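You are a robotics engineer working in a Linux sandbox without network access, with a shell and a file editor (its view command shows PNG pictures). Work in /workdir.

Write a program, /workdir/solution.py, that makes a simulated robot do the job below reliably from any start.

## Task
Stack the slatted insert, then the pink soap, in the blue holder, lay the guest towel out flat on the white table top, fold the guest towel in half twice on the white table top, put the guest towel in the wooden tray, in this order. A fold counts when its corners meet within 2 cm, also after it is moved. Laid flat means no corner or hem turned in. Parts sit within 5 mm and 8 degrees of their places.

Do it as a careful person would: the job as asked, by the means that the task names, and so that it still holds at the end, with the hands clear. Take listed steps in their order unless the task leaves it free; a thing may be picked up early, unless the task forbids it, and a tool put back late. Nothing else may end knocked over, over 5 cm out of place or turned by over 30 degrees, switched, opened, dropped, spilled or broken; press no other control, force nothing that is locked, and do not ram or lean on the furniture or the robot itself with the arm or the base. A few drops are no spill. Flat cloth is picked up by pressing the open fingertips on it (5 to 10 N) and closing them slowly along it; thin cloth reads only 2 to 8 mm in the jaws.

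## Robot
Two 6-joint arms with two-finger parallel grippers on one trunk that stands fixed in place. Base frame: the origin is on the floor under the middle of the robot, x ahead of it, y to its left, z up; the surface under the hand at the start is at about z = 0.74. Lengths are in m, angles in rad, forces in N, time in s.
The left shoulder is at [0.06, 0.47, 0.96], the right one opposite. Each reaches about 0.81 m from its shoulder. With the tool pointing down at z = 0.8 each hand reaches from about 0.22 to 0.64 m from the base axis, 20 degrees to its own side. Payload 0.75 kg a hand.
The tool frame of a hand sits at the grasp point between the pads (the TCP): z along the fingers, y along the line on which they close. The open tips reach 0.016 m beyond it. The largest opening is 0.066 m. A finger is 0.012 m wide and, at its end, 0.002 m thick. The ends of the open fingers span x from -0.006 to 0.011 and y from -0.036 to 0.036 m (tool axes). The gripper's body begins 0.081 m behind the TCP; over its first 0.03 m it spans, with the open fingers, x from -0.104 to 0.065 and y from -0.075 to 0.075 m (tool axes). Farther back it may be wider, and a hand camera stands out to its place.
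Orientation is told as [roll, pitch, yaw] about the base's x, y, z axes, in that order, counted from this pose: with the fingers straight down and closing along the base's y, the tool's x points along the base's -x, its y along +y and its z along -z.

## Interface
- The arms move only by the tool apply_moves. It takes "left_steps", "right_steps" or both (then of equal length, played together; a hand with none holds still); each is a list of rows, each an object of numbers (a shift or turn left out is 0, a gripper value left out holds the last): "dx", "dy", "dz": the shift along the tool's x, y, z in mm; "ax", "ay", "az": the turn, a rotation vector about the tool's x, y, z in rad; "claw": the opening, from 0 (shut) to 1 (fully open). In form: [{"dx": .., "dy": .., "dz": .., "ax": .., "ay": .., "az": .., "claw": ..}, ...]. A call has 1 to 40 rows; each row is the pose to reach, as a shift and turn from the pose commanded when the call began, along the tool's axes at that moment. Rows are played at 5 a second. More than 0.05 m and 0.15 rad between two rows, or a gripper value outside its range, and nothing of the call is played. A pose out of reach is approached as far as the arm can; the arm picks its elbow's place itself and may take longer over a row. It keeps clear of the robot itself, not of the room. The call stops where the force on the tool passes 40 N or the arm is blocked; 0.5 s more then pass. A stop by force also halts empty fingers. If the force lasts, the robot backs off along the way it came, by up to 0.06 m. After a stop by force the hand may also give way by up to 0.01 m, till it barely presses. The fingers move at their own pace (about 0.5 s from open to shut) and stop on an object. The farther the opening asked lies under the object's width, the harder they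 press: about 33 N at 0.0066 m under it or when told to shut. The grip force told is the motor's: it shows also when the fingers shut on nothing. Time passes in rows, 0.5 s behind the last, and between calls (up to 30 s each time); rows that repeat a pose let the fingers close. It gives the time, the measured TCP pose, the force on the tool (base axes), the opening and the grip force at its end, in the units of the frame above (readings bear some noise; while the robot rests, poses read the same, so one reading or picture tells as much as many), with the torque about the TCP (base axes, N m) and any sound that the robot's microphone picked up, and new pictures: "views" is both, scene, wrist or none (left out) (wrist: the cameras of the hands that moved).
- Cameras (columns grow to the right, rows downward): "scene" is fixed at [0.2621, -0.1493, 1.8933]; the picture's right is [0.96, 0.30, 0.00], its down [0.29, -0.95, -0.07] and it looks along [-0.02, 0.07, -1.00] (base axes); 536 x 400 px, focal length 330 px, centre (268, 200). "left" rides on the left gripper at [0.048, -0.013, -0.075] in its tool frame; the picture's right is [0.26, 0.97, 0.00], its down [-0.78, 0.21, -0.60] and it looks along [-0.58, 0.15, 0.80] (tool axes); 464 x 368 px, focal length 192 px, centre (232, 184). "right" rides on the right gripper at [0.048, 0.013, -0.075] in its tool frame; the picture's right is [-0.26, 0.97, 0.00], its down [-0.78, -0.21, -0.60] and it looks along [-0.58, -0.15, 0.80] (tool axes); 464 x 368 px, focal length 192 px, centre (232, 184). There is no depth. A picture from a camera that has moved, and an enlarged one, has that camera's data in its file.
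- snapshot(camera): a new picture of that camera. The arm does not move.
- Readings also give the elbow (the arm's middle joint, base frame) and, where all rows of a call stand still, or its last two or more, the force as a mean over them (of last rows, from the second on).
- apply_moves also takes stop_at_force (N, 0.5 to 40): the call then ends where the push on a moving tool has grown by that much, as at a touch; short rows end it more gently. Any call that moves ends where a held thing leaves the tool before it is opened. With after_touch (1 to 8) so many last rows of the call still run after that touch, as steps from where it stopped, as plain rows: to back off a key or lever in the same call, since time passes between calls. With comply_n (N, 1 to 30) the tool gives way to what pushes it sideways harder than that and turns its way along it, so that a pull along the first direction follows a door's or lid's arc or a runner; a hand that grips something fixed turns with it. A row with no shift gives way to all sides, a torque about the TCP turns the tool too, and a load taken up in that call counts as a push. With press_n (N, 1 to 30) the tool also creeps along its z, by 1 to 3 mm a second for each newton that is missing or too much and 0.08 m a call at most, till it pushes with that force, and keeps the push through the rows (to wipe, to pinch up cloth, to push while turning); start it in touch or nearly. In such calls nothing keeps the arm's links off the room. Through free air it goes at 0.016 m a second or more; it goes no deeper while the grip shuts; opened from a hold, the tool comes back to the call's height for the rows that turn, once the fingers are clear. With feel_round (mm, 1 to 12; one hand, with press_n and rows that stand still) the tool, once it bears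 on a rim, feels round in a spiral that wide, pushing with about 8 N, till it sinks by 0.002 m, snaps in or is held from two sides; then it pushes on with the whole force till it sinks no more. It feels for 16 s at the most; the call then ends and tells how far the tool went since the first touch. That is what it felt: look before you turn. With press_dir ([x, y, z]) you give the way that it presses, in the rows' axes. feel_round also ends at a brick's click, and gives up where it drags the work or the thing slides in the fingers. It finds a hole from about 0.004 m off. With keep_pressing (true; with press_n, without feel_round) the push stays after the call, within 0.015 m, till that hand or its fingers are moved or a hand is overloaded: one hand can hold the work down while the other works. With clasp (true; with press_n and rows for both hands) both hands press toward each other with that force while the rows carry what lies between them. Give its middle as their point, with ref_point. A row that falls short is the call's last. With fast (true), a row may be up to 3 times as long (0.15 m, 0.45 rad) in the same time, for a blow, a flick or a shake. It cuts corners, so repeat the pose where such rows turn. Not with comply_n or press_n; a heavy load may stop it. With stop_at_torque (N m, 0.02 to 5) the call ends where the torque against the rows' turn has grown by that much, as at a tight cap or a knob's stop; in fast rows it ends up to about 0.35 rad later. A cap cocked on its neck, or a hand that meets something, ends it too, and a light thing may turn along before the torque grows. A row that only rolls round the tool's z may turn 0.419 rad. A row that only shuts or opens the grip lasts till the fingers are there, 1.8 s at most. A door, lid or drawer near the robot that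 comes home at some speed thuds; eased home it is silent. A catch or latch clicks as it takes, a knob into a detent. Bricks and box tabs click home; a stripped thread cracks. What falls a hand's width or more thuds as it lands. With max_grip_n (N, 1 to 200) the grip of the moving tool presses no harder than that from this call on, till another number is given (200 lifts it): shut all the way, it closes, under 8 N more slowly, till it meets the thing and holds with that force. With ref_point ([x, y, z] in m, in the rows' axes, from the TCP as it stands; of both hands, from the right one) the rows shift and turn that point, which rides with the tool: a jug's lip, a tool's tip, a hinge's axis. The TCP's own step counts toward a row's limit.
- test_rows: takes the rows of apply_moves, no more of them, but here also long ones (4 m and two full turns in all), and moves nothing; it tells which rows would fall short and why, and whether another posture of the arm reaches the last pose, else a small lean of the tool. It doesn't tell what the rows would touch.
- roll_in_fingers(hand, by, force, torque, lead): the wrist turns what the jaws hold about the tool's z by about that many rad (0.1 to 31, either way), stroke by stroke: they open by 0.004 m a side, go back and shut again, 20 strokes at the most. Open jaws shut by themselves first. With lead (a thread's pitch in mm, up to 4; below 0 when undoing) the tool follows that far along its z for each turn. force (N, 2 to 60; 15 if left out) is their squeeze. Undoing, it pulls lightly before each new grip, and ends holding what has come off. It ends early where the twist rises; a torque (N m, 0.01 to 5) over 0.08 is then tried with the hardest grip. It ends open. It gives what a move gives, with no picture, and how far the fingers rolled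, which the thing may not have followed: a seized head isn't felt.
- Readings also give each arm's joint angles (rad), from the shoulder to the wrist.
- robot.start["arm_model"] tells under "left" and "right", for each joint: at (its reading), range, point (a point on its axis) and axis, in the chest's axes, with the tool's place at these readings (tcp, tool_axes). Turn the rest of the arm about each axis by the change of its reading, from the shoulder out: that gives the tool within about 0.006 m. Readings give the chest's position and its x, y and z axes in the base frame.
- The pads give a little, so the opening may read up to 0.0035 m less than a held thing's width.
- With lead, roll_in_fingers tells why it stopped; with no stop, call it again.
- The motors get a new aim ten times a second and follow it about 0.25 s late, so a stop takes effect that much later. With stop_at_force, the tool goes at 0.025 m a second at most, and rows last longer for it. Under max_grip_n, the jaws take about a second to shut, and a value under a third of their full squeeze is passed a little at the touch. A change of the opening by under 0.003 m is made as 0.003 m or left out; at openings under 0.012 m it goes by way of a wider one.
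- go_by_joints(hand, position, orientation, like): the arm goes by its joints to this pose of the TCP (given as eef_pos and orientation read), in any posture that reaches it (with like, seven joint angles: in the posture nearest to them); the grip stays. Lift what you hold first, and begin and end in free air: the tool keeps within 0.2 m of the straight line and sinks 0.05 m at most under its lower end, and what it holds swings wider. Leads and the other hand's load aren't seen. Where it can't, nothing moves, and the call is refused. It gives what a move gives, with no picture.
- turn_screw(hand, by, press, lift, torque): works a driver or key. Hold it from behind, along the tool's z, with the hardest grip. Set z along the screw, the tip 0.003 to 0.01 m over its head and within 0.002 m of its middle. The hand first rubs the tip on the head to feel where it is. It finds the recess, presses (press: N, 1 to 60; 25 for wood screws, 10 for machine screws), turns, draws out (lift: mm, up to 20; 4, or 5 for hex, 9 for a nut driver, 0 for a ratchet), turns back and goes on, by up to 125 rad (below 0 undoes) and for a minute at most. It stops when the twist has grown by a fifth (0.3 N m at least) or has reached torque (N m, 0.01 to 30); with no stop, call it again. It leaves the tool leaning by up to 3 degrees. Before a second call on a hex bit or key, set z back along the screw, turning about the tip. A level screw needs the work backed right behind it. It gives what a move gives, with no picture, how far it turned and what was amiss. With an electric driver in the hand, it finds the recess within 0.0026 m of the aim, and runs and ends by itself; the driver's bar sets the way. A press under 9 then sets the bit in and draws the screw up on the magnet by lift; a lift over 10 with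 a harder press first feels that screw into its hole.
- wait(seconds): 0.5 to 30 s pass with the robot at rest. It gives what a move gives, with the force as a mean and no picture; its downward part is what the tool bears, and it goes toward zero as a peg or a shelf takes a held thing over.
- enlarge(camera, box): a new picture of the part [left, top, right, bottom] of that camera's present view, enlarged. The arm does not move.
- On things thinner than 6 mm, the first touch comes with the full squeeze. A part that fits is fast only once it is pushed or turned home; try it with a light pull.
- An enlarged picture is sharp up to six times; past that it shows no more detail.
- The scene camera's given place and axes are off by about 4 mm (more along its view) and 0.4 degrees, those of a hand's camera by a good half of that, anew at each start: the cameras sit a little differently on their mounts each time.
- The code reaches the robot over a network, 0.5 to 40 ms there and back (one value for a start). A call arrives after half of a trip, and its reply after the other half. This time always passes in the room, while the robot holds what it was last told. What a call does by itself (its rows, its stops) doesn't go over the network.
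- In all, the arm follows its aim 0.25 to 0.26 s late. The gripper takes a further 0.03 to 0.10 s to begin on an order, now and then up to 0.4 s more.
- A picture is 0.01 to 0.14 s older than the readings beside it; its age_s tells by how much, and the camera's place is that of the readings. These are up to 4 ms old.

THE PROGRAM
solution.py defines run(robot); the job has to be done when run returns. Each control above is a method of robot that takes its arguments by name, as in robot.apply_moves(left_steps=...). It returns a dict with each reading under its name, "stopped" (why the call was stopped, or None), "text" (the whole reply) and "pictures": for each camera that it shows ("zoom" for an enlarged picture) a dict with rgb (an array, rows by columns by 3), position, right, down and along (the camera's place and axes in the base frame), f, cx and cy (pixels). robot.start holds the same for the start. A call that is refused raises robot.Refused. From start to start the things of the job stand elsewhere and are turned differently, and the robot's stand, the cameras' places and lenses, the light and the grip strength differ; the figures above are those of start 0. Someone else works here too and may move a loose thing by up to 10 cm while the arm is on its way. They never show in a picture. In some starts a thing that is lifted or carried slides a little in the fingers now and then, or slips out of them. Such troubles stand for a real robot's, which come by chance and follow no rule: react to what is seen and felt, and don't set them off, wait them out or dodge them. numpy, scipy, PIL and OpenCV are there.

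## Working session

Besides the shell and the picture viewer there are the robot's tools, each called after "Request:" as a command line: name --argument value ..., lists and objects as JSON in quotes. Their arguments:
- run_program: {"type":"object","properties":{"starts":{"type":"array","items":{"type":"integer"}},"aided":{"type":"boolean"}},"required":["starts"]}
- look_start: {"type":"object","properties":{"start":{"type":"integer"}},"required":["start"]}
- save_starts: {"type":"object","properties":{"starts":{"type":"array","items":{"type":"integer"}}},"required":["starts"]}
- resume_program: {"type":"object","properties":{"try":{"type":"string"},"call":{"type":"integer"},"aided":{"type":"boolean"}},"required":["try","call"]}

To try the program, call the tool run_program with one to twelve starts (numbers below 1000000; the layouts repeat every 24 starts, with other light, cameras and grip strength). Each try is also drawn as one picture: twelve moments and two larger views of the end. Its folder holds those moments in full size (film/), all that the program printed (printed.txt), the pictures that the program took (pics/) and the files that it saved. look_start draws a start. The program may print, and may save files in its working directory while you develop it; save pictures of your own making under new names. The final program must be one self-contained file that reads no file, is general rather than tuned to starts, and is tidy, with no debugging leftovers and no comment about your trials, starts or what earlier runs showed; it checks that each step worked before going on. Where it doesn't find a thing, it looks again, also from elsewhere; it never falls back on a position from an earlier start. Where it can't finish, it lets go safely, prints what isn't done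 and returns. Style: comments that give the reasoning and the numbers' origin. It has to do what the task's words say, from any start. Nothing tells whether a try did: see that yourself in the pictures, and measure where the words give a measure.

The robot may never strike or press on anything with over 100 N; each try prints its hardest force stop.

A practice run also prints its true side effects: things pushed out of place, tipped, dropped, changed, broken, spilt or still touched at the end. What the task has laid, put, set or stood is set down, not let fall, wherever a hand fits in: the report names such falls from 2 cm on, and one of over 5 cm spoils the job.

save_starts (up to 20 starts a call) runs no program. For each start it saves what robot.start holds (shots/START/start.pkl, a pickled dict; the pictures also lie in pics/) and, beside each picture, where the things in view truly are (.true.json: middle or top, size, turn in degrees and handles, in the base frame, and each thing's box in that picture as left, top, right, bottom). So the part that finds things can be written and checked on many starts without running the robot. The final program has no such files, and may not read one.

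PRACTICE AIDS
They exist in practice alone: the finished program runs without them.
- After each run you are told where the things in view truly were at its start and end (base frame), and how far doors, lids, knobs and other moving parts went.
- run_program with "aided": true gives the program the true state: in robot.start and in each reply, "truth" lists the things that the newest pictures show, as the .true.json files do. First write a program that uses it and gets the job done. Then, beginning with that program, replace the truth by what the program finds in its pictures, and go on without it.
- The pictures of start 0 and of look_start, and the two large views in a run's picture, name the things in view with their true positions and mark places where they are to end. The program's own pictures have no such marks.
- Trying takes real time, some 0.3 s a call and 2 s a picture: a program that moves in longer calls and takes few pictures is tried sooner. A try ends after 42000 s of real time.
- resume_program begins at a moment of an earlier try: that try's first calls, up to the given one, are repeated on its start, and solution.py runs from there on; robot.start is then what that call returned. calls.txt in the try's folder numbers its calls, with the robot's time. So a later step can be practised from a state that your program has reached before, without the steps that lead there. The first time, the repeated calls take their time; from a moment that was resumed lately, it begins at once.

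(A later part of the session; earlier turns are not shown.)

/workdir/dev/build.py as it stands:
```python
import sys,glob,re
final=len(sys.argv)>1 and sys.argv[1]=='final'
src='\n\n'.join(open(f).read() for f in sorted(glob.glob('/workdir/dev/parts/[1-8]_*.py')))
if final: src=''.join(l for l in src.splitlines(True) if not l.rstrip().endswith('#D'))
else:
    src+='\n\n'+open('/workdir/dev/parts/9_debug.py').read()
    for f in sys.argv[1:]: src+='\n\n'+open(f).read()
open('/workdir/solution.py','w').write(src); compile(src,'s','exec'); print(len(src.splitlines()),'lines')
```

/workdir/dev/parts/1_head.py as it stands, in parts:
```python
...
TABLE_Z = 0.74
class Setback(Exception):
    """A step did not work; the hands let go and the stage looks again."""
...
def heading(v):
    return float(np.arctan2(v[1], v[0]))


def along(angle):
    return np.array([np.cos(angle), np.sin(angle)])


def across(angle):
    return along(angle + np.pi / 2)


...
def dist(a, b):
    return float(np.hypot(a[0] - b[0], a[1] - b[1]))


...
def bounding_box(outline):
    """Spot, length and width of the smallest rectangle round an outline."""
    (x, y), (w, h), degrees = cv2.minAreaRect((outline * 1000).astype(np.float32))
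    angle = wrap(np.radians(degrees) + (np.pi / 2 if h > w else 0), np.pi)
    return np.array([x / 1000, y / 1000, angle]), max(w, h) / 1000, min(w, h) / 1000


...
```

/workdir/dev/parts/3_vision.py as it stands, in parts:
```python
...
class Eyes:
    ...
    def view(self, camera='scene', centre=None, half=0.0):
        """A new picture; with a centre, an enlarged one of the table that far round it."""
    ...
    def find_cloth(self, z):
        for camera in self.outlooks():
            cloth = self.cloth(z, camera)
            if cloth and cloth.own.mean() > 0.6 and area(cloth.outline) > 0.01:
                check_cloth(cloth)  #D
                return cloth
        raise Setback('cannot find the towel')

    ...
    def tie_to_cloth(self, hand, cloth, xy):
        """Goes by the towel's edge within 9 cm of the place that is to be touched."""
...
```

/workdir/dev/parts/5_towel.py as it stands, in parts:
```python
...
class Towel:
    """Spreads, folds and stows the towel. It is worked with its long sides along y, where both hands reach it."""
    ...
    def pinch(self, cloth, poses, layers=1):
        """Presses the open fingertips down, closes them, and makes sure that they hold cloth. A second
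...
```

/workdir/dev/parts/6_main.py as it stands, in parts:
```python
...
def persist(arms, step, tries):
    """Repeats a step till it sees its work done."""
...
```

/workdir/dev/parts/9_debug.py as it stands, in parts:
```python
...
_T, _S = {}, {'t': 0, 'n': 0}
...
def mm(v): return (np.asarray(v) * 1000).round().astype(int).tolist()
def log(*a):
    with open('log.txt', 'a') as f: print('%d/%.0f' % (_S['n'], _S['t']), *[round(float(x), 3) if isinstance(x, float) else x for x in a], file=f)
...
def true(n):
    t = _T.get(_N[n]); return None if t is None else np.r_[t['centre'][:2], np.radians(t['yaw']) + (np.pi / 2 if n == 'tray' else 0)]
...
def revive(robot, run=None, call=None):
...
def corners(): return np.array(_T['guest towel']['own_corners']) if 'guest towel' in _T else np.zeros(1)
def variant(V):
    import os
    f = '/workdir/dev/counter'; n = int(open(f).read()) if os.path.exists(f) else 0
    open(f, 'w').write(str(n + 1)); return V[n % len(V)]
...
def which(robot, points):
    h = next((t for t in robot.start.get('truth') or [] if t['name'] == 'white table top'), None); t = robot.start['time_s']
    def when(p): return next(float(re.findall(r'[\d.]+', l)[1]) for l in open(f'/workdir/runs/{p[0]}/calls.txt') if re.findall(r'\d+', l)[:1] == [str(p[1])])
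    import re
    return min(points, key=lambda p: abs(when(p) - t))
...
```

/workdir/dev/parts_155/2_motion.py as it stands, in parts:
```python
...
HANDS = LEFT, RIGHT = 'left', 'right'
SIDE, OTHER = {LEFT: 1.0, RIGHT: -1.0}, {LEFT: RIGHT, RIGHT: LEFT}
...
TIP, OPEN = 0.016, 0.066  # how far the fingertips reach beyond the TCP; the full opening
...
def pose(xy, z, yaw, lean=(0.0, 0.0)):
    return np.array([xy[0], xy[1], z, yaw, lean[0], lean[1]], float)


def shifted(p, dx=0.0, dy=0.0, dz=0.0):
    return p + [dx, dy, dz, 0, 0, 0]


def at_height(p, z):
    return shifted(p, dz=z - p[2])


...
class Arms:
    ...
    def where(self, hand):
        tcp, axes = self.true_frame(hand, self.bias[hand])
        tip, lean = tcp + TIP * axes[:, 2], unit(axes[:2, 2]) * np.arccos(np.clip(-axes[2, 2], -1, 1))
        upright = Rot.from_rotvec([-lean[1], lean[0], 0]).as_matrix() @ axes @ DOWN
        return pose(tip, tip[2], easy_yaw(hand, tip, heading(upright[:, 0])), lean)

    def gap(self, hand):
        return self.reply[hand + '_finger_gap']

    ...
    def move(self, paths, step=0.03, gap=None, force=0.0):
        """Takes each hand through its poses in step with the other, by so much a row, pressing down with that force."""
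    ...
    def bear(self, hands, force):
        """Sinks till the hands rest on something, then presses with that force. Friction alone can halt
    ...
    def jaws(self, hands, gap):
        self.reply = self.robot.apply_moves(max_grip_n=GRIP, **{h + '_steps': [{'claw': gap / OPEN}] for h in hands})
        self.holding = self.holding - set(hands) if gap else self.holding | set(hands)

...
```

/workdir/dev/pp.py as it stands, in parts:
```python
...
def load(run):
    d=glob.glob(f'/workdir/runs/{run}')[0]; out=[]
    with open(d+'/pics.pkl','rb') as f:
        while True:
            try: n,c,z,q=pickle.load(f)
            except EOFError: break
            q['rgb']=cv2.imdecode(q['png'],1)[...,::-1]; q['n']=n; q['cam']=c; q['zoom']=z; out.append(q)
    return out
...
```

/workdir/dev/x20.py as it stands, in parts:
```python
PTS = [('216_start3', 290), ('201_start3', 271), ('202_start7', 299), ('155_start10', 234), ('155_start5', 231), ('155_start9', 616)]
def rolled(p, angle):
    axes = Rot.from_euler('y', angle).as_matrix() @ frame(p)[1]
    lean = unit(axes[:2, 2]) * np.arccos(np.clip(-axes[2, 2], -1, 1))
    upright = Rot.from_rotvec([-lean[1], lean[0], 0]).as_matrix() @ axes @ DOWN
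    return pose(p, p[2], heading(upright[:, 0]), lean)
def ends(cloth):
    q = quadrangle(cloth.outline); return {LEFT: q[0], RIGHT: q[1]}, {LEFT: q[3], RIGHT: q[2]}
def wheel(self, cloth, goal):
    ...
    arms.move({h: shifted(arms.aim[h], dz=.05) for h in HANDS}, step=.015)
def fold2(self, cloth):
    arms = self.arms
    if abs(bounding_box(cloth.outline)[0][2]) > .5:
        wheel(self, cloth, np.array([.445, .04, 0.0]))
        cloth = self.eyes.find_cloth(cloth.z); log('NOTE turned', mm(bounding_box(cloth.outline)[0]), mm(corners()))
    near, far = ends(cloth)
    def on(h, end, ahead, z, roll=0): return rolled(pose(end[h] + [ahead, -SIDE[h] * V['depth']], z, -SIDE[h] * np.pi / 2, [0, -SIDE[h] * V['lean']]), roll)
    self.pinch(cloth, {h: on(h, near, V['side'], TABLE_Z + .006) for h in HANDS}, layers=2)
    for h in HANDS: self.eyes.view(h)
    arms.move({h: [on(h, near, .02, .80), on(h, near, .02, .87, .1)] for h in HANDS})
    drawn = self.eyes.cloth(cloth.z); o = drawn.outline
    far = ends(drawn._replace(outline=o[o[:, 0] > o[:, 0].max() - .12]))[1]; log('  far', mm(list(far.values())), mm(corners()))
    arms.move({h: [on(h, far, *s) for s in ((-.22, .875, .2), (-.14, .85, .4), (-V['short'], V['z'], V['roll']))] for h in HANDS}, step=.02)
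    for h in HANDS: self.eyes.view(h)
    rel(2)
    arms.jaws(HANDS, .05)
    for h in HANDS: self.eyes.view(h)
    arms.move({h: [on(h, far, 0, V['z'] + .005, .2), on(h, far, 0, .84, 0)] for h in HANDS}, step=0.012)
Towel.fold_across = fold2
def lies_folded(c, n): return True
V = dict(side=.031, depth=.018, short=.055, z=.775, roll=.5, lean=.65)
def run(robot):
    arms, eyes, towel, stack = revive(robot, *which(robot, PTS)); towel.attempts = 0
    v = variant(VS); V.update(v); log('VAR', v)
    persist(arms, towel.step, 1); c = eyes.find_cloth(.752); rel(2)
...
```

```bash
cd /workdir; cat dev/lo.sh dev/lg.sh; cat dev/lv.py | head -30; cat dev/pp.py | head -20
```

```text
#!/bin/bash
cd /workdir; for d in $(ls runs | tail -$1); do echo -n "${d/_start/s} "; dev/lg.sh $d "survey|sees|peek|cloth|sides|tie|bear|pinch \(|extent|creep| low | end |lower|${2:-zzz}" 110 | cut -d' ' -f2- | tr '\n' ';' | sed -E "s/REL 2 \[[-0-9,]+\]/Q/g; s/FOLD1 right/F/g; s/ left//g; s/['{}]//g; s/: /=/g"; echo; done
#!/bin/bash
# lg.sh run [exclude] [width]: towel part of a log
f=$(ls /workdir/runs/$1/log.txt)
(grep -q 'sees tray' $f && sed -n '/sees tray/,$p' $f || cat $f) | grep -v -E "${2:-tie . True|sees|sides|pinch \(|survey scene t|pair}" | sed -E 's/, /,/g; s/\],\[/ /g; s/  +/ /g' | cut -c1-${3:-170}
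"lv.py n cols scale idx,idx : chosen wrist/zoom pictures of the last n runs"
import sys,os; sys.path.insert(0,'/workdir/dev'); from pp import *
ims=[]
for r in sorted(os.listdir('/workdir/runs'))[-int(sys.argv[1]):]:
    P=[q for q in load(r) if q['cam']!='scene' or q['zoom']]
    ims+=[cv2.resize(bgr(P[min(int(i),len(P)-1)],r[:3]+' '),(400,350)) for i in sys.argv[4].split(',')]
tile(ims,int(sys.argv[2]),float(sys.argv[3]))
import pickle,sys,glob,cv2,numpy as np
def load(run):
    d=glob.glob(f'/workdir/runs/{run}')[0]; out=[]
    with open(d+'/pics.pkl','rb') as f:
        while True:
            try: n,c,z,q=pickle.load(f)
            except EOFError: break
            q['rgb']=cv2.imdecode(q['png'],1)[...,::-1]; q['n']=n; q['cam']=c; q['zoom']=z; out.append(q)
    return out
def tile(ims,cols,scale,out='/workdir/m1.png'):
    ims=[cv2.resize(i,None,fx=scale,fy=scale,interpolation=cv2.INTER_AREA) for i in ims]; h=max(i.shape[0] for i in ims); w=max(i.shape[1] for i in ims)
    M=np.zeros((h*((len(ims)+cols-1)//cols),w*cols,3),np.uint8)
    for k,i in enumerate(ims): M[k//cols*h:k//cols*h+i.shape[0],k%cols*w:k%cols*w+i.shape[1]]=i
    cv2.imwrite(out,M)
def bgr(q,tag=''):
    im=np.ascontiguousarray(q['rgb'][...,::-1]); cv2.putText(im,tag+str(q['n']),(4,24),0,.8,(0,255,255),2); return im
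if __name__=='__main__':  # pp.py cols scale run:n,n,n run:n-n ...
    ims=[]
    for a in sys.argv[3:]:
        r,ns=a.split(':'); P=load(r.replace('s','_start'))
```

```bash
cd /workdir; cat runs/217_start3/log.txt | cut -c1-260; cat runs/216_start3/log.txt | cut -c1-260 | head -30
```

```text
292/401 VAR {'side': 0.04, 'depth': 0.022, 'short': 0.062}
294/401 cloth 0.474 [445, 46, -35] [393, 141] TRUE 0.51 [[647, 104, 745], [251, 121, 743], [252, 118, 749], [643, 102, 753]]
294/401   sides [135, 387, 132, 389] [1, 3, 1, 6]
294/401   FOLD1 right [-4, -2, 8] left [1, -3, 6]
296/405   tie l True [1, 1, -1, -5, 2, 4] rest [0, 2] 62
297/405   tie r True [1, 2, 1, 2, 0, 4] rest [0, 1] 68
301/409   bear 2.0 [756, 756] [9.0, 8.0]
303/411   pinch ('l', [295, 95, 746, -1571, 0, -650], [-1, 0, 9], 14.6) ('r', [287, 5, 746, 1571, 0, 650], [2, 0, 9], 12.4)
305/416   gaps [70, 85]
310/418   far [[558, 101], [549, -35]] [[560, 101, 745], [268, 119, 842], [273, 113, 857], [556, 99, 753]]
313/422   REL 2 [568, 103, 745] [[-4, -2, 8], [-88, -3, 15], [-77, -12, 21]] max 88
322/433 cloth 0.252 [472, 38, -73] [206, 145] TRUE 0.27 [[568, 103, 745], [559, 86, 759], [579, 76, 754], [565, 102, 754]]
322/433   REL 2 [568, 103, 745] [[11, -27, 9], [-3, -1, 9], [-9, -17, 14]] max 30
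273/376 VAR {}
275/376 cloth 0.487 [386, 128, -1527] [396, 139] TRUE 0.53 [[459, -71, 745], [448, 326, 743], [445, 325, 749], [457, -67, 751]]
275/376   sides [392, 137, 389, 136] [2, 1, 3, 1]
275/376   FOLD1 right [-2, 4, 6] left [-3, -1, 6]
277/380   tie l True [-1, 2, 4, 1, 7, -5] rest [0, 15] 117
278/380   tie r True [2, -2, 1, -4, 0, 0] rest [0, 1] 60
282/385   bear 2.0 [752, 755] [12.1, 7.0]
284/392   wheeled [[4, 3, 3], [-2, 2, 2]] [[-1.6, 4.2, 6.7], [-3.7, -3.3, 4.0]]
290/400 cloth 0.474 [445, 47, -36] [393, 141] TRUE 0.51 [[647, 104, 745], [251, 121, 743], [252, 118, 749], [643, 102, 753]]
290/400 NOTE turned [445, 47, -36] [[647, 104, 745], [251, 121, 743], [252, 118, 749], [643, 102, 753]]
292/403   tie l True [1, 2, -1, -9, 1, 5] rest [0, 1] 64
293/403   tie r True [1, 2, 1, 2, 0, 3] rest [0, 1] 70
298/408   bear 2.0 [755, 755] [7.3, 7.3]
300/410   pinch ('l', [286, 99, 746, -1571, 0, -650], [0, 2, 6], 16.0) ('r', [278, 1, 746, 1571, 0, 650], [2, 0, 7], 9.4)
302/416   gaps [59, 41]
302/416 SETBACK the pinch did not take the cloth
311/425 cloth 0.474 [423, 47, -40] [389, 138] TRUE 0.51 [[622, 107, 745], [234, 124, 743], [249, 123, 750], [618, 105, 753]]
311/425   REL 2 [234, 124, 743] [[388, -17, 2], [15, -1, 7], [384, -19, 10]] max 388
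```

```bash
cd /workdir; python3 dev/pp.py 4 0.7 217s3:306,307,312,313,315,316,310z,322z
```

```text
(no output)
```

View /workdir/m1.png

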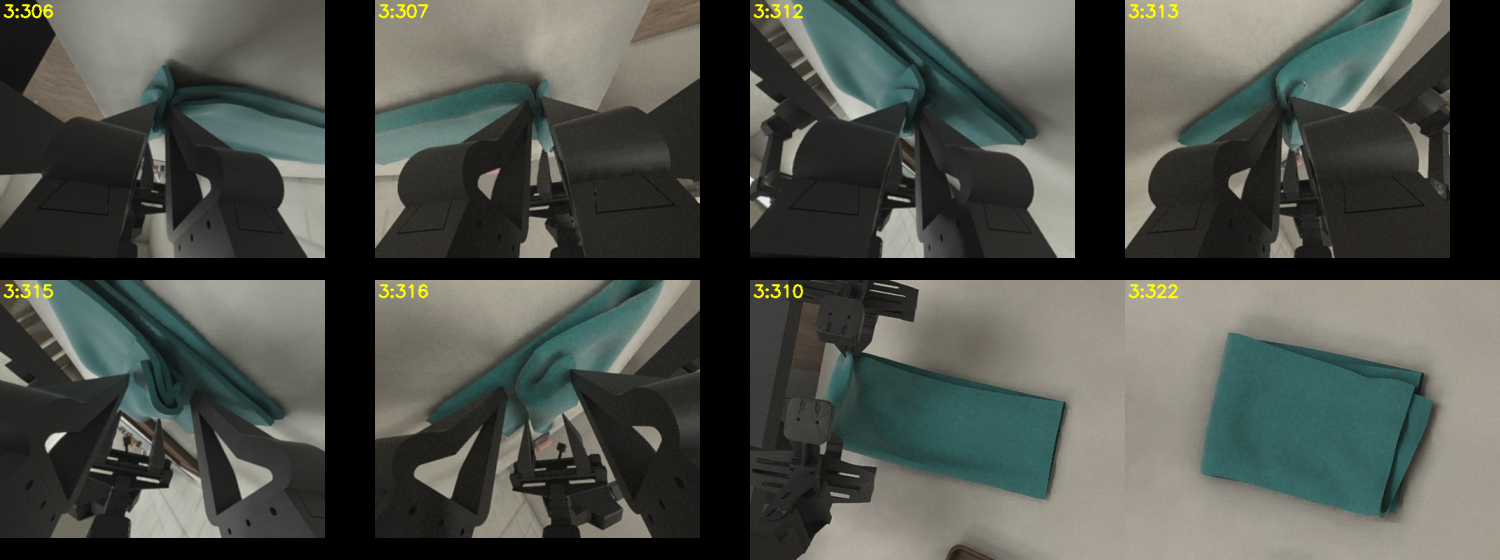

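```bash
cd /workdir; python3 - <<'E'
s=open('dev/x20.py').read()
a=s.index('def fold2'); b=s.index('Towel.fold_across')
s=s[:a]+'''def fold2(self, cloth):
    arms = self.arms
    if abs(bounding_box(cloth.outline)[0][2]) > .5:
        wheel(self, cloth, np.array([.445, .04, 0.0]))
        cloth = self.eyes.find_cloth(cloth.z); log('NOTE turned', _S['n'], mm(bounding_box(cloth.outline)[0]))
    near, far = ends(cloth)
    c = corners(); order = np.argsort(c[:, 0]); B1, T1 = order[:2][np.argsort(c[order[:2], 2])]; B0, T0 = order[2:][np.argsort(c[order[2:], 2])]
    def show(tag): c = corners(); log(tag, 'T0', mm(c[T0] - c[B0])[:2], 'T1', mm(c[T1] - c[B0]), 'B1', mm(c[B1] - c[B0]), 'max', mm(max(dist(a, b) for a, b in combinations(c, 2))))
    _S['show'] = show; log('F', mm(c[T0] - c[B0])[:2], mm(c[T1] - c[B1])[:2])
    def on(h, end, ahead, z, roll=0, out=0): return rolled(pose(end[h] + along(way) * ahead + across(way) * SIDE[h] * (out - V['depth']), z, -SIDE[h] * np.pi / 2, [0, -SIDE[h] * V['lean']]), roll)
    way = heading(sum(far.values()) - sum(near.values()))
    self.pinch(cloth, {h: on(h, near, V['side'], TABLE_Z + .006) for h in HANDS}, layers=2)
    for h in HANDS: self.eyes.view(h)
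    arms.move({h: [on(h, near, .02, .80), on(h, near, .02, .87, .1)] for h in HANDS})
    drawn = self.eyes.cloth(cloth.z); o = drawn.outline
    far = ends(drawn._replace(outline=o[o[:, 0] > o[:, 0].max() - .12]))[1]; way = heading(far[LEFT] - far[RIGHT]) - np.pi / 2; log('  far', mm(far[LEFT] - corners()[B0][:2]), mm(way))
    arms.move({h: [on(h, far, a + V['d' + h[0]], z, r, V['w' + h[0]]) for a, z, r in ((-.22, .875, .2), (-.14, .85, .4), (-V['short'], V['z'], V['roll']))] for h in HANDS}, step=.02)
    for h in HANDS: self.eyes.view(h)
    self.eyes.view('scene', arms.aim[LEFT] / 2 + arms.aim[RIGHT] / 2, .2)
    show('held'); log('off', [mm(arms.where(h) - arms.aim[h])[:3] for h in HANDS])
    arms.jaws(HANDS, V['open'])
    for h in HANDS: self.eyes.view(h)
    arms.move({h: [on(h, far, a + V['d' + h[0]], z, r, V['w' + h[0]] + w) for a, z, r, w in V['away']] for h in HANDS}, step=0.012)
'''+s[b:]
s=s[:s.index('V = dict(')]+'''V = dict(side=.04, depth=.022, short=.062, z=.775, roll=.5, lean=.65, dl=0, dr=0, wl=0, wr=0, open=.05, away=[(0, .78, .2, 0), (0, .84, 0, 0)])
def run(robot):
    arms, eyes, towel, stack = revive(robot, *which(robot, PTS)); towel.attempts = 0
    v = variant(VS); V.update(v); log('VAR', v)
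    persist(arms, towel.step, 1); c = eyes.find_cloth(.752); _S['show']('Q'); log('box', mm(bounding_box(c.outline)[1:]))
VS = [{}]
'''
open('dev/x20.py','w').write(s)
E
python3 dev/build.py dev/x20.py; echo 0 > dev/counter
```

```text
1509 lines
```

Request:
resume_program --try "202_start7" --call 299 --aided true

```text
start 7: the program ran to its end; ended at 492 s after 50 calls; force stops 0; side effects: none; picture: runs/218_start7/film.png
truly, at the start (base frame, m): soap holder middle [0.51, 0.126, 0.748], turned -113.0 degrees; slatted insert middle [0.615, 0.162, 0.748], turned -1.0 degrees; guest soap middle [0.469, 0.008, 0.753], turned 121.0 degrees; guest towel middle [0.325, 0.185, 0.759], its own corners [[0.309, 0.287, 0.743], [0.281, 0.156, 0.743], [0.277, 0.086, 0.769], [0.388, 0.304, 0.743]], 32% lying open; white table top top [0.52, -0.12, 0.74], turned -90.0 degrees; towel tray top [0.466, -0.482, 0.746], turned -93.0 degrees
truly, at the end (base frame, m): soap holder middle [0.57, 0.329, 0.748], turned -135.0 degrees; slatted insert middle [0.571, 0.327, 0.754], turned 45.0 degrees; guest soap middle [0.571, 0.327, 0.776], turned 44.0 degrees; guest towel middle [0.456, 0.048, 0.754], its own corners [[0.557, 0.108, 0.746], [0.474, 0.117, 0.78], [0.544, 0.116, 0.778], [0.549, 0.12, 0.746]], 26% lying open; white table top top [0.52, -0.12, 0.74], turned -90.0 degrees; towel tray top [0.466, -0.482, 0.746], turned -93.0 degrees
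```

Request:
resume_program --try "155_start5" --call 231 --aided true

```text
start 5: the program ran to its end; ended at 411 s after 49 calls; force stops 0; side effects: none; picture: runs/219_start5/film.png
truly, at the start (base frame, m): soap holder middle [0.702, 0.304, 0.748], turned 30.0 degrees; slatted insert middle [0.549, 0.301, 0.748], turned -95.0 degrees; guest soap middle [0.593, 0.037, 0.753], turned -121.0 degrees; guest towel middle [0.312, 0.338, 0.758], its own corners [[0.318, 0.448, 0.743], [0.258, 0.33, 0.743], [0.284, 0.201, 0.743], [0.409, 0.437, 0.744]], 38% lying open; white table top top [0.52, -0.02, 0.74], turned -90.0 degrees; towel tray top [0.496, -0.392, 0.746], turned -65.0 degrees; wooden tray middle [0.496, -0.392, 0.751], turned -65.0 degrees
truly, at the end (base frame, m): soap holder middle [0.594, 0.507, 0.748], turned 31.0 degrees; slatted insert middle [0.593, 0.509, 0.754], turned -149.0 degrees; guest soap middle [0.594, 0.505, 0.776], turned -149.0 degrees; guest towel middle [0.46, 0.043, 0.753], its own corners [[0.561, 0.112, 0.763], [0.553, 0.113, 0.747], [0.552, 0.104, 0.743], [0.451, 0.093, 0.771]], 26% lying open; white table top top [0.52, -0.02, 0.74], turned -90.0 degrees; towel tray top [0.496, -0.392, 0.746], turned -65.0 degrees
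```

```bash
cd /workdir; dev/lo.sh 2; python3 dev/lv.py 2 5 0.75 -9,-8,-4,-2,-1
```

```text
218s7 VAR ;F [12,10,0] [-1,0,8];!! right None ["row 7 (row 7=the arm cant take that pose from this posture; short by 0.008 m and 0.0;!! right None ["row 1 (row 1=the arm cant take that pose from this posture; short by 0.005 m and 0.0;wheeled [[4,3,0 -3,4,2]] [[-0.4,3.0,5.1 -1.0,-1.0,7.1]];NOTE turned 319 [451,44,12];F [7,-12] [1,-1];gaps [122,84];far [10,-11] -22;held T0 [7,-12] T1 [-71,-3,19] B1 [-86,-4,17] max 93;off [[-2,-2,1 0,1,1]];Q T0 [8,-12] T1 [-5,-4,32] B1 [-75,-3,34] max 83;box [198,148];
219s5 VAR ;F [8,1,3] [1,-8,11];!! right None ["row 7 (row 7=the arm cant take that pose from this posture; short by 0.005 m and 0.0;wheeled [[5,3,1 2,-5,0]] [[-0.6,3.4,7.1 -5.8,-6.0,9.5]];NOTE turned 250 [455,38,-11];F [0,9] [7,1];gaps [81,104];far [4,8] -6;held T0 [0,9] T1 [-66,3,31] B1 [-101,-3,23] max 102;off [[0,-1,0 2,1,1]];Q T0 [1,9] T1 [9,8,20] B1 [-101,-11,28] max 112;box [207,144];
```

View /workdir/m1.png

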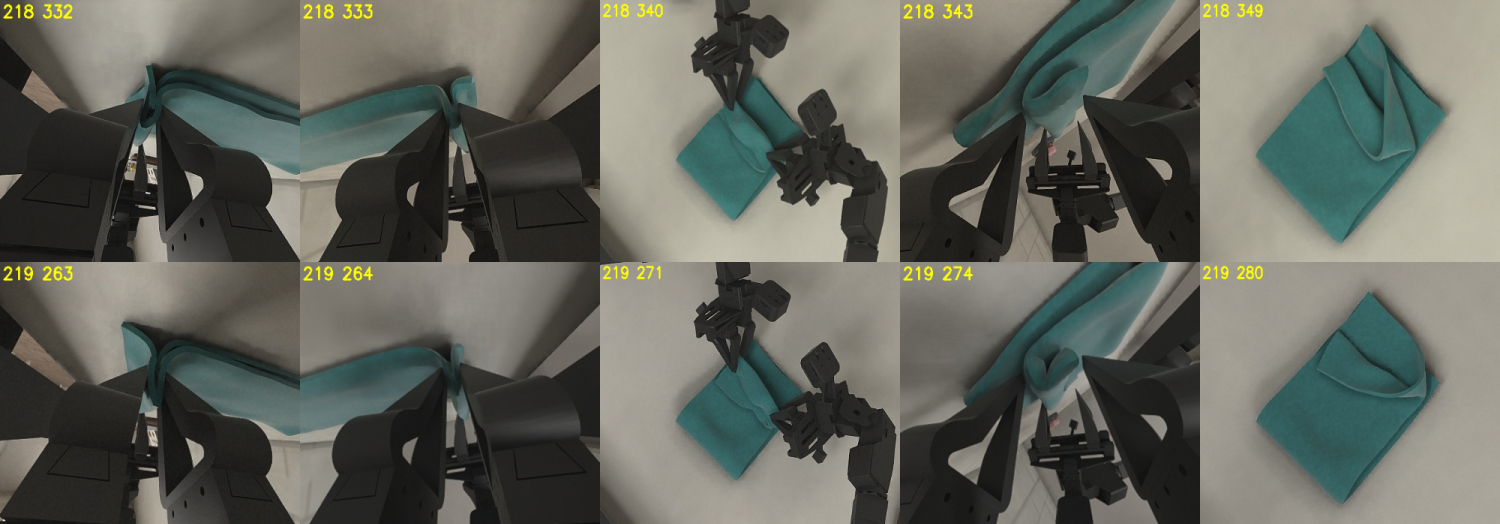

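```bash
cd /workdir
python3 - <<'E'
s=open('dev/x20.py').read()
s=s.replace("PTS = [('216_start3', 290),","PTS = [('216_start3', 290), ('218_start7', 319), ('219_start5', 250),")
a=s.index("    def on(h, end, ahead"); b=s.index("Towel.fold_across")
s=s[:a]+'''    def on(h, end, ahead, z, roll=0, out=0):
        d, yaw = V['p' + h[0]], way - SIDE[h] * V['toe']
        return rolled(pose(end[h] + along(way) * ahead + across(way) * SIDE[h] * (out - d[1]), z, yaw, along(yaw) * V['lean']), roll)
    way = heading(sum(far.values()) - sum(near.values()))
    poses = {h: on(h, near, V['p' + h[0]][0], TABLE_Z + .003) for h in HANDS}
    self.approach(cloth, poses, OPEN)
    arms.move({h: shifted(p, dz=0.03) for h, p in poses.items()}, step=0.015)
    arms.move({h: shifted(p, dz=0.007 + 0.011 * np.linalg.norm(p[4:])) for h, p in poses.items()}, step=0.005)
    arms.bear(poses, V['f'])
    log('at', [mm(arms.where(h) - p)[:3] for h, p in poses.items()])
    arms.jaws(poses, 0.0)
    arms.move({h: shifted(arms.aim[h], dz=0.04) for h in poses}, step=0.01)
    c = corners(); log('gaps', mm([arms.gap(h) * 10 for h in poses]), 'T1', mm(c[T1] - arms.where(LEFT)[:3]), 'B1', mm(c[B1] - arms.where(LEFT)[:3]))
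    for h in HANDS: self.eyes.view(h)
    if min(arms.gap(h) for h in HANDS) < .0015 or c[B1][2] < .755: raise Setback('missed')
    arms.move({h: [on(h, near, .0, .87, .1)] for h in HANDS})
    drawn = self.eyes.cloth(cloth.z); o = drawn.outline
    far = ends(drawn._replace(outline=o[o[:, 0] > o[:, 0].max() - .12]))[1]; way = heading(far[LEFT] - far[RIGHT]) - np.pi / 2; log('  far', mm(far[LEFT] - corners()[B0][:2]), mm(way))
    arms.move({h: [on(h, far, a + V['d' + h[0]], z, r * V['roll'], V['w' + h[0]]) for a, z, r in ((-.22, .885, .4), (-.14, .86, .8), (-V['short'], V['z'], 1))] for h in HANDS}, step=.02)
    for h in HANDS: self.eyes.view(h)
    self.eyes.view('scene', arms.aim[LEFT] / 2 + arms.aim[RIGHT] / 2, .2)
    show('held'); log('off', [mm(arms.where(h) - arms.aim[h])[:5] for h in HANDS])
    arms.jaws(HANDS, V['open'])
    for h in HANDS: self.eyes.view(h)
    arms.move({h: [on(h, far, a + V['d' + h[0]], z, r * V['roll'], V['w' + h[0]] + w) for a, z, r, w in V['away']] for h in HANDS}, step=0.012)
def approach(self, cloth, poses, gap):
    arms = self.arms
    out = {h: [0, SIDE[h] * .04 * (len(poses) == 2 and dist(*poses.values()) < .2)] for h in poses}
    over = {h: pose(p[:2] - p[4:] * 0.03 + out[h], p[2] + 0.06, p[3], p[4:] / 3) for h, p in poses.items()}
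    arms.move({h: [at_height(p, max(min(arms.aim[h][2], 0.90), 0.83)), p] for h, p in over.items()}, gap=gap)
    for h, p in poses.items(): self.eyes.tie_to_cloth(h, cloth, p)
Towel.approach = approach
'''+s[b:]
s=s.replace(s[s.index('V = dict('):s.index('def run')],"V = dict(pl=(.018, .018), pr=(.018, .018), toe=.785, f=10., short=.04, z=.785, roll=1.0, lean=.7, dl=0, dr=0, wl=0, wr=0, open=.04, away=[(0, .80, .8, .01), (0, .85, .4, .03)])\n")
s=s.replace("np.array([.445, .04, 0.0])","np.array([.47, .04, 0.0])")
open('dev/x21.py','w').write(s)
E
python3 dev/build.py dev/x21.py; echo 0 > dev/counter; grep -n "TOWEL_LENGTH, \|^LAYER\|SHAPES = " -A1 dev/parts/3_vision.py | cut -c1-200; python3 -c "
import json,glob
for t in json.load(open(sorted(glob.glob('shots/0/pics/*scene*.true.json'))[0])):
    if 'tow' in t['name'] or 'tray' in t['name']: print(t)"
```

```text
1527 lines
8:SHAPES = {'holder': Shape(0.092, 0.066, 0.016, 0.015, [(0, 0.003, 0.003), (0.012, 0, 0), (0.016, 0.0015, 0.0015)], (0.20, 0.23)),
9-          'insert': Shape(0.074, 0.050, 0.017, 0.001, [(0, 0.010, 0.001), (0.011, 0, 0), (0.017, 0, 0)], (-0.19, -0.26)),
--
15:TOWEL_LENGTH, TOWEL_WIDTH = 0.397, 0.275
16:LAYER = 0.005  # each layer of the towel lies this much higher than the one under it
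17-
  File "<string>", line 4, in <module>
    if 'tow' in t['name'] or 'tray' in t['name']: print(t)
                ~^^^^^^^^
TypeError: string indices must be integers, not 'str'
```

Request:
resume_program --try "216_start3" --call 290 --aided true

```text
start 3: the program ran to its end; ended at 423 s after 25 calls; force stops 0; side effects: none; picture: runs/220_start3/film.png
truly, at the start (base frame, m): soap holder middle [0.629, 0.221, 0.748], turned -28.0 degrees; slatted insert middle [0.513, 0.506, 0.748], turned 166.0 degrees; guest soap middle [0.664, 0.379, 0.753], turned 119.0 degrees; guest towel middle [0.306, 0.349, 0.761], its own corners [[0.305, 0.44, 0.743], [0.262, 0.318, 0.743], [0.317, 0.212, 0.743], [0.381, 0.451, 0.743]], 28% lying open; white table top top [0.57, 0.03, 0.74], turned -90.0 degrees; towel tray top [0.564, -0.248, 0.746], turned -107.0 degrees; wooden tray middle [0.564, -0.248, 0.751], turned -107.0 degrees
truly, at the end (base frame, m): soap holder middle [0.583, 0.459, 0.748], turned -29.0 degrees; slatted insert middle [0.583, 0.46, 0.754], turned 151.0 degrees; guest soap middle [0.582, 0.458, 0.776], turned 151.0 degrees; guest towel middle [0.444, 0.046, 0.746], its own corners [[0.647, 0.104, 0.745], [0.251, 0.121, 0.743], [0.252, 0.118, 0.749], [0.643, 0.102, 0.753]], 51% lying open; white table top top [0.57, 0.03, 0.74], turned -90.0 degrees; towel tray top [0.564, -0.248, 0.746], turned -107.0 degrees
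Setback: missed
```

Request:
resume_program --try "202_start7" --call 299 --aided true

```text
start 7: the program ran to its end; ended at 483 s after 42 calls; force stops 0; side effects: none; picture: runs/221_start7/film.png
truly, at the start (base frame, m): soap holder middle [0.51, 0.126, 0.748], turned -113.0 degrees; slatted insert middle [0.615, 0.162, 0.748], turned -1.0 degrees; guest soap middle [0.469, 0.008, 0.753], turned 121.0 degrees; guest towel middle [0.325, 0.185, 0.759], its own corners [[0.309, 0.287, 0.743], [0.281, 0.156, 0.743], [0.277, 0.086, 0.769], [0.388, 0.304, 0.743]], 32% lying open; white table top top [0.52, -0.12, 0.74], turned -90.0 degrees; towel tray top [0.466, -0.482, 0.746], turned -93.0 degrees
truly, at the end (base frame, m): soap holder middle [0.57, 0.329, 0.748], turned -135.0 degrees; slatted insert middle [0.571, 0.327, 0.754], turned 45.0 degrees; guest soap middle [0.571, 0.327, 0.776], turned 44.0 degrees; guest towel middle [0.465, 0.05, 0.746], its own corners [[0.668, 0.093, 0.746], [0.274, 0.126, 0.745], [0.276, 0.127, 0.751], [0.661, 0.106, 0.746]], 51% lying open; white table top top [0.52, -0.12, 0.74], turned -90.0 degrees; towel tray top [0.466, -0.482, 0.746], turned -93.0 degrees
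Setback: missed
```

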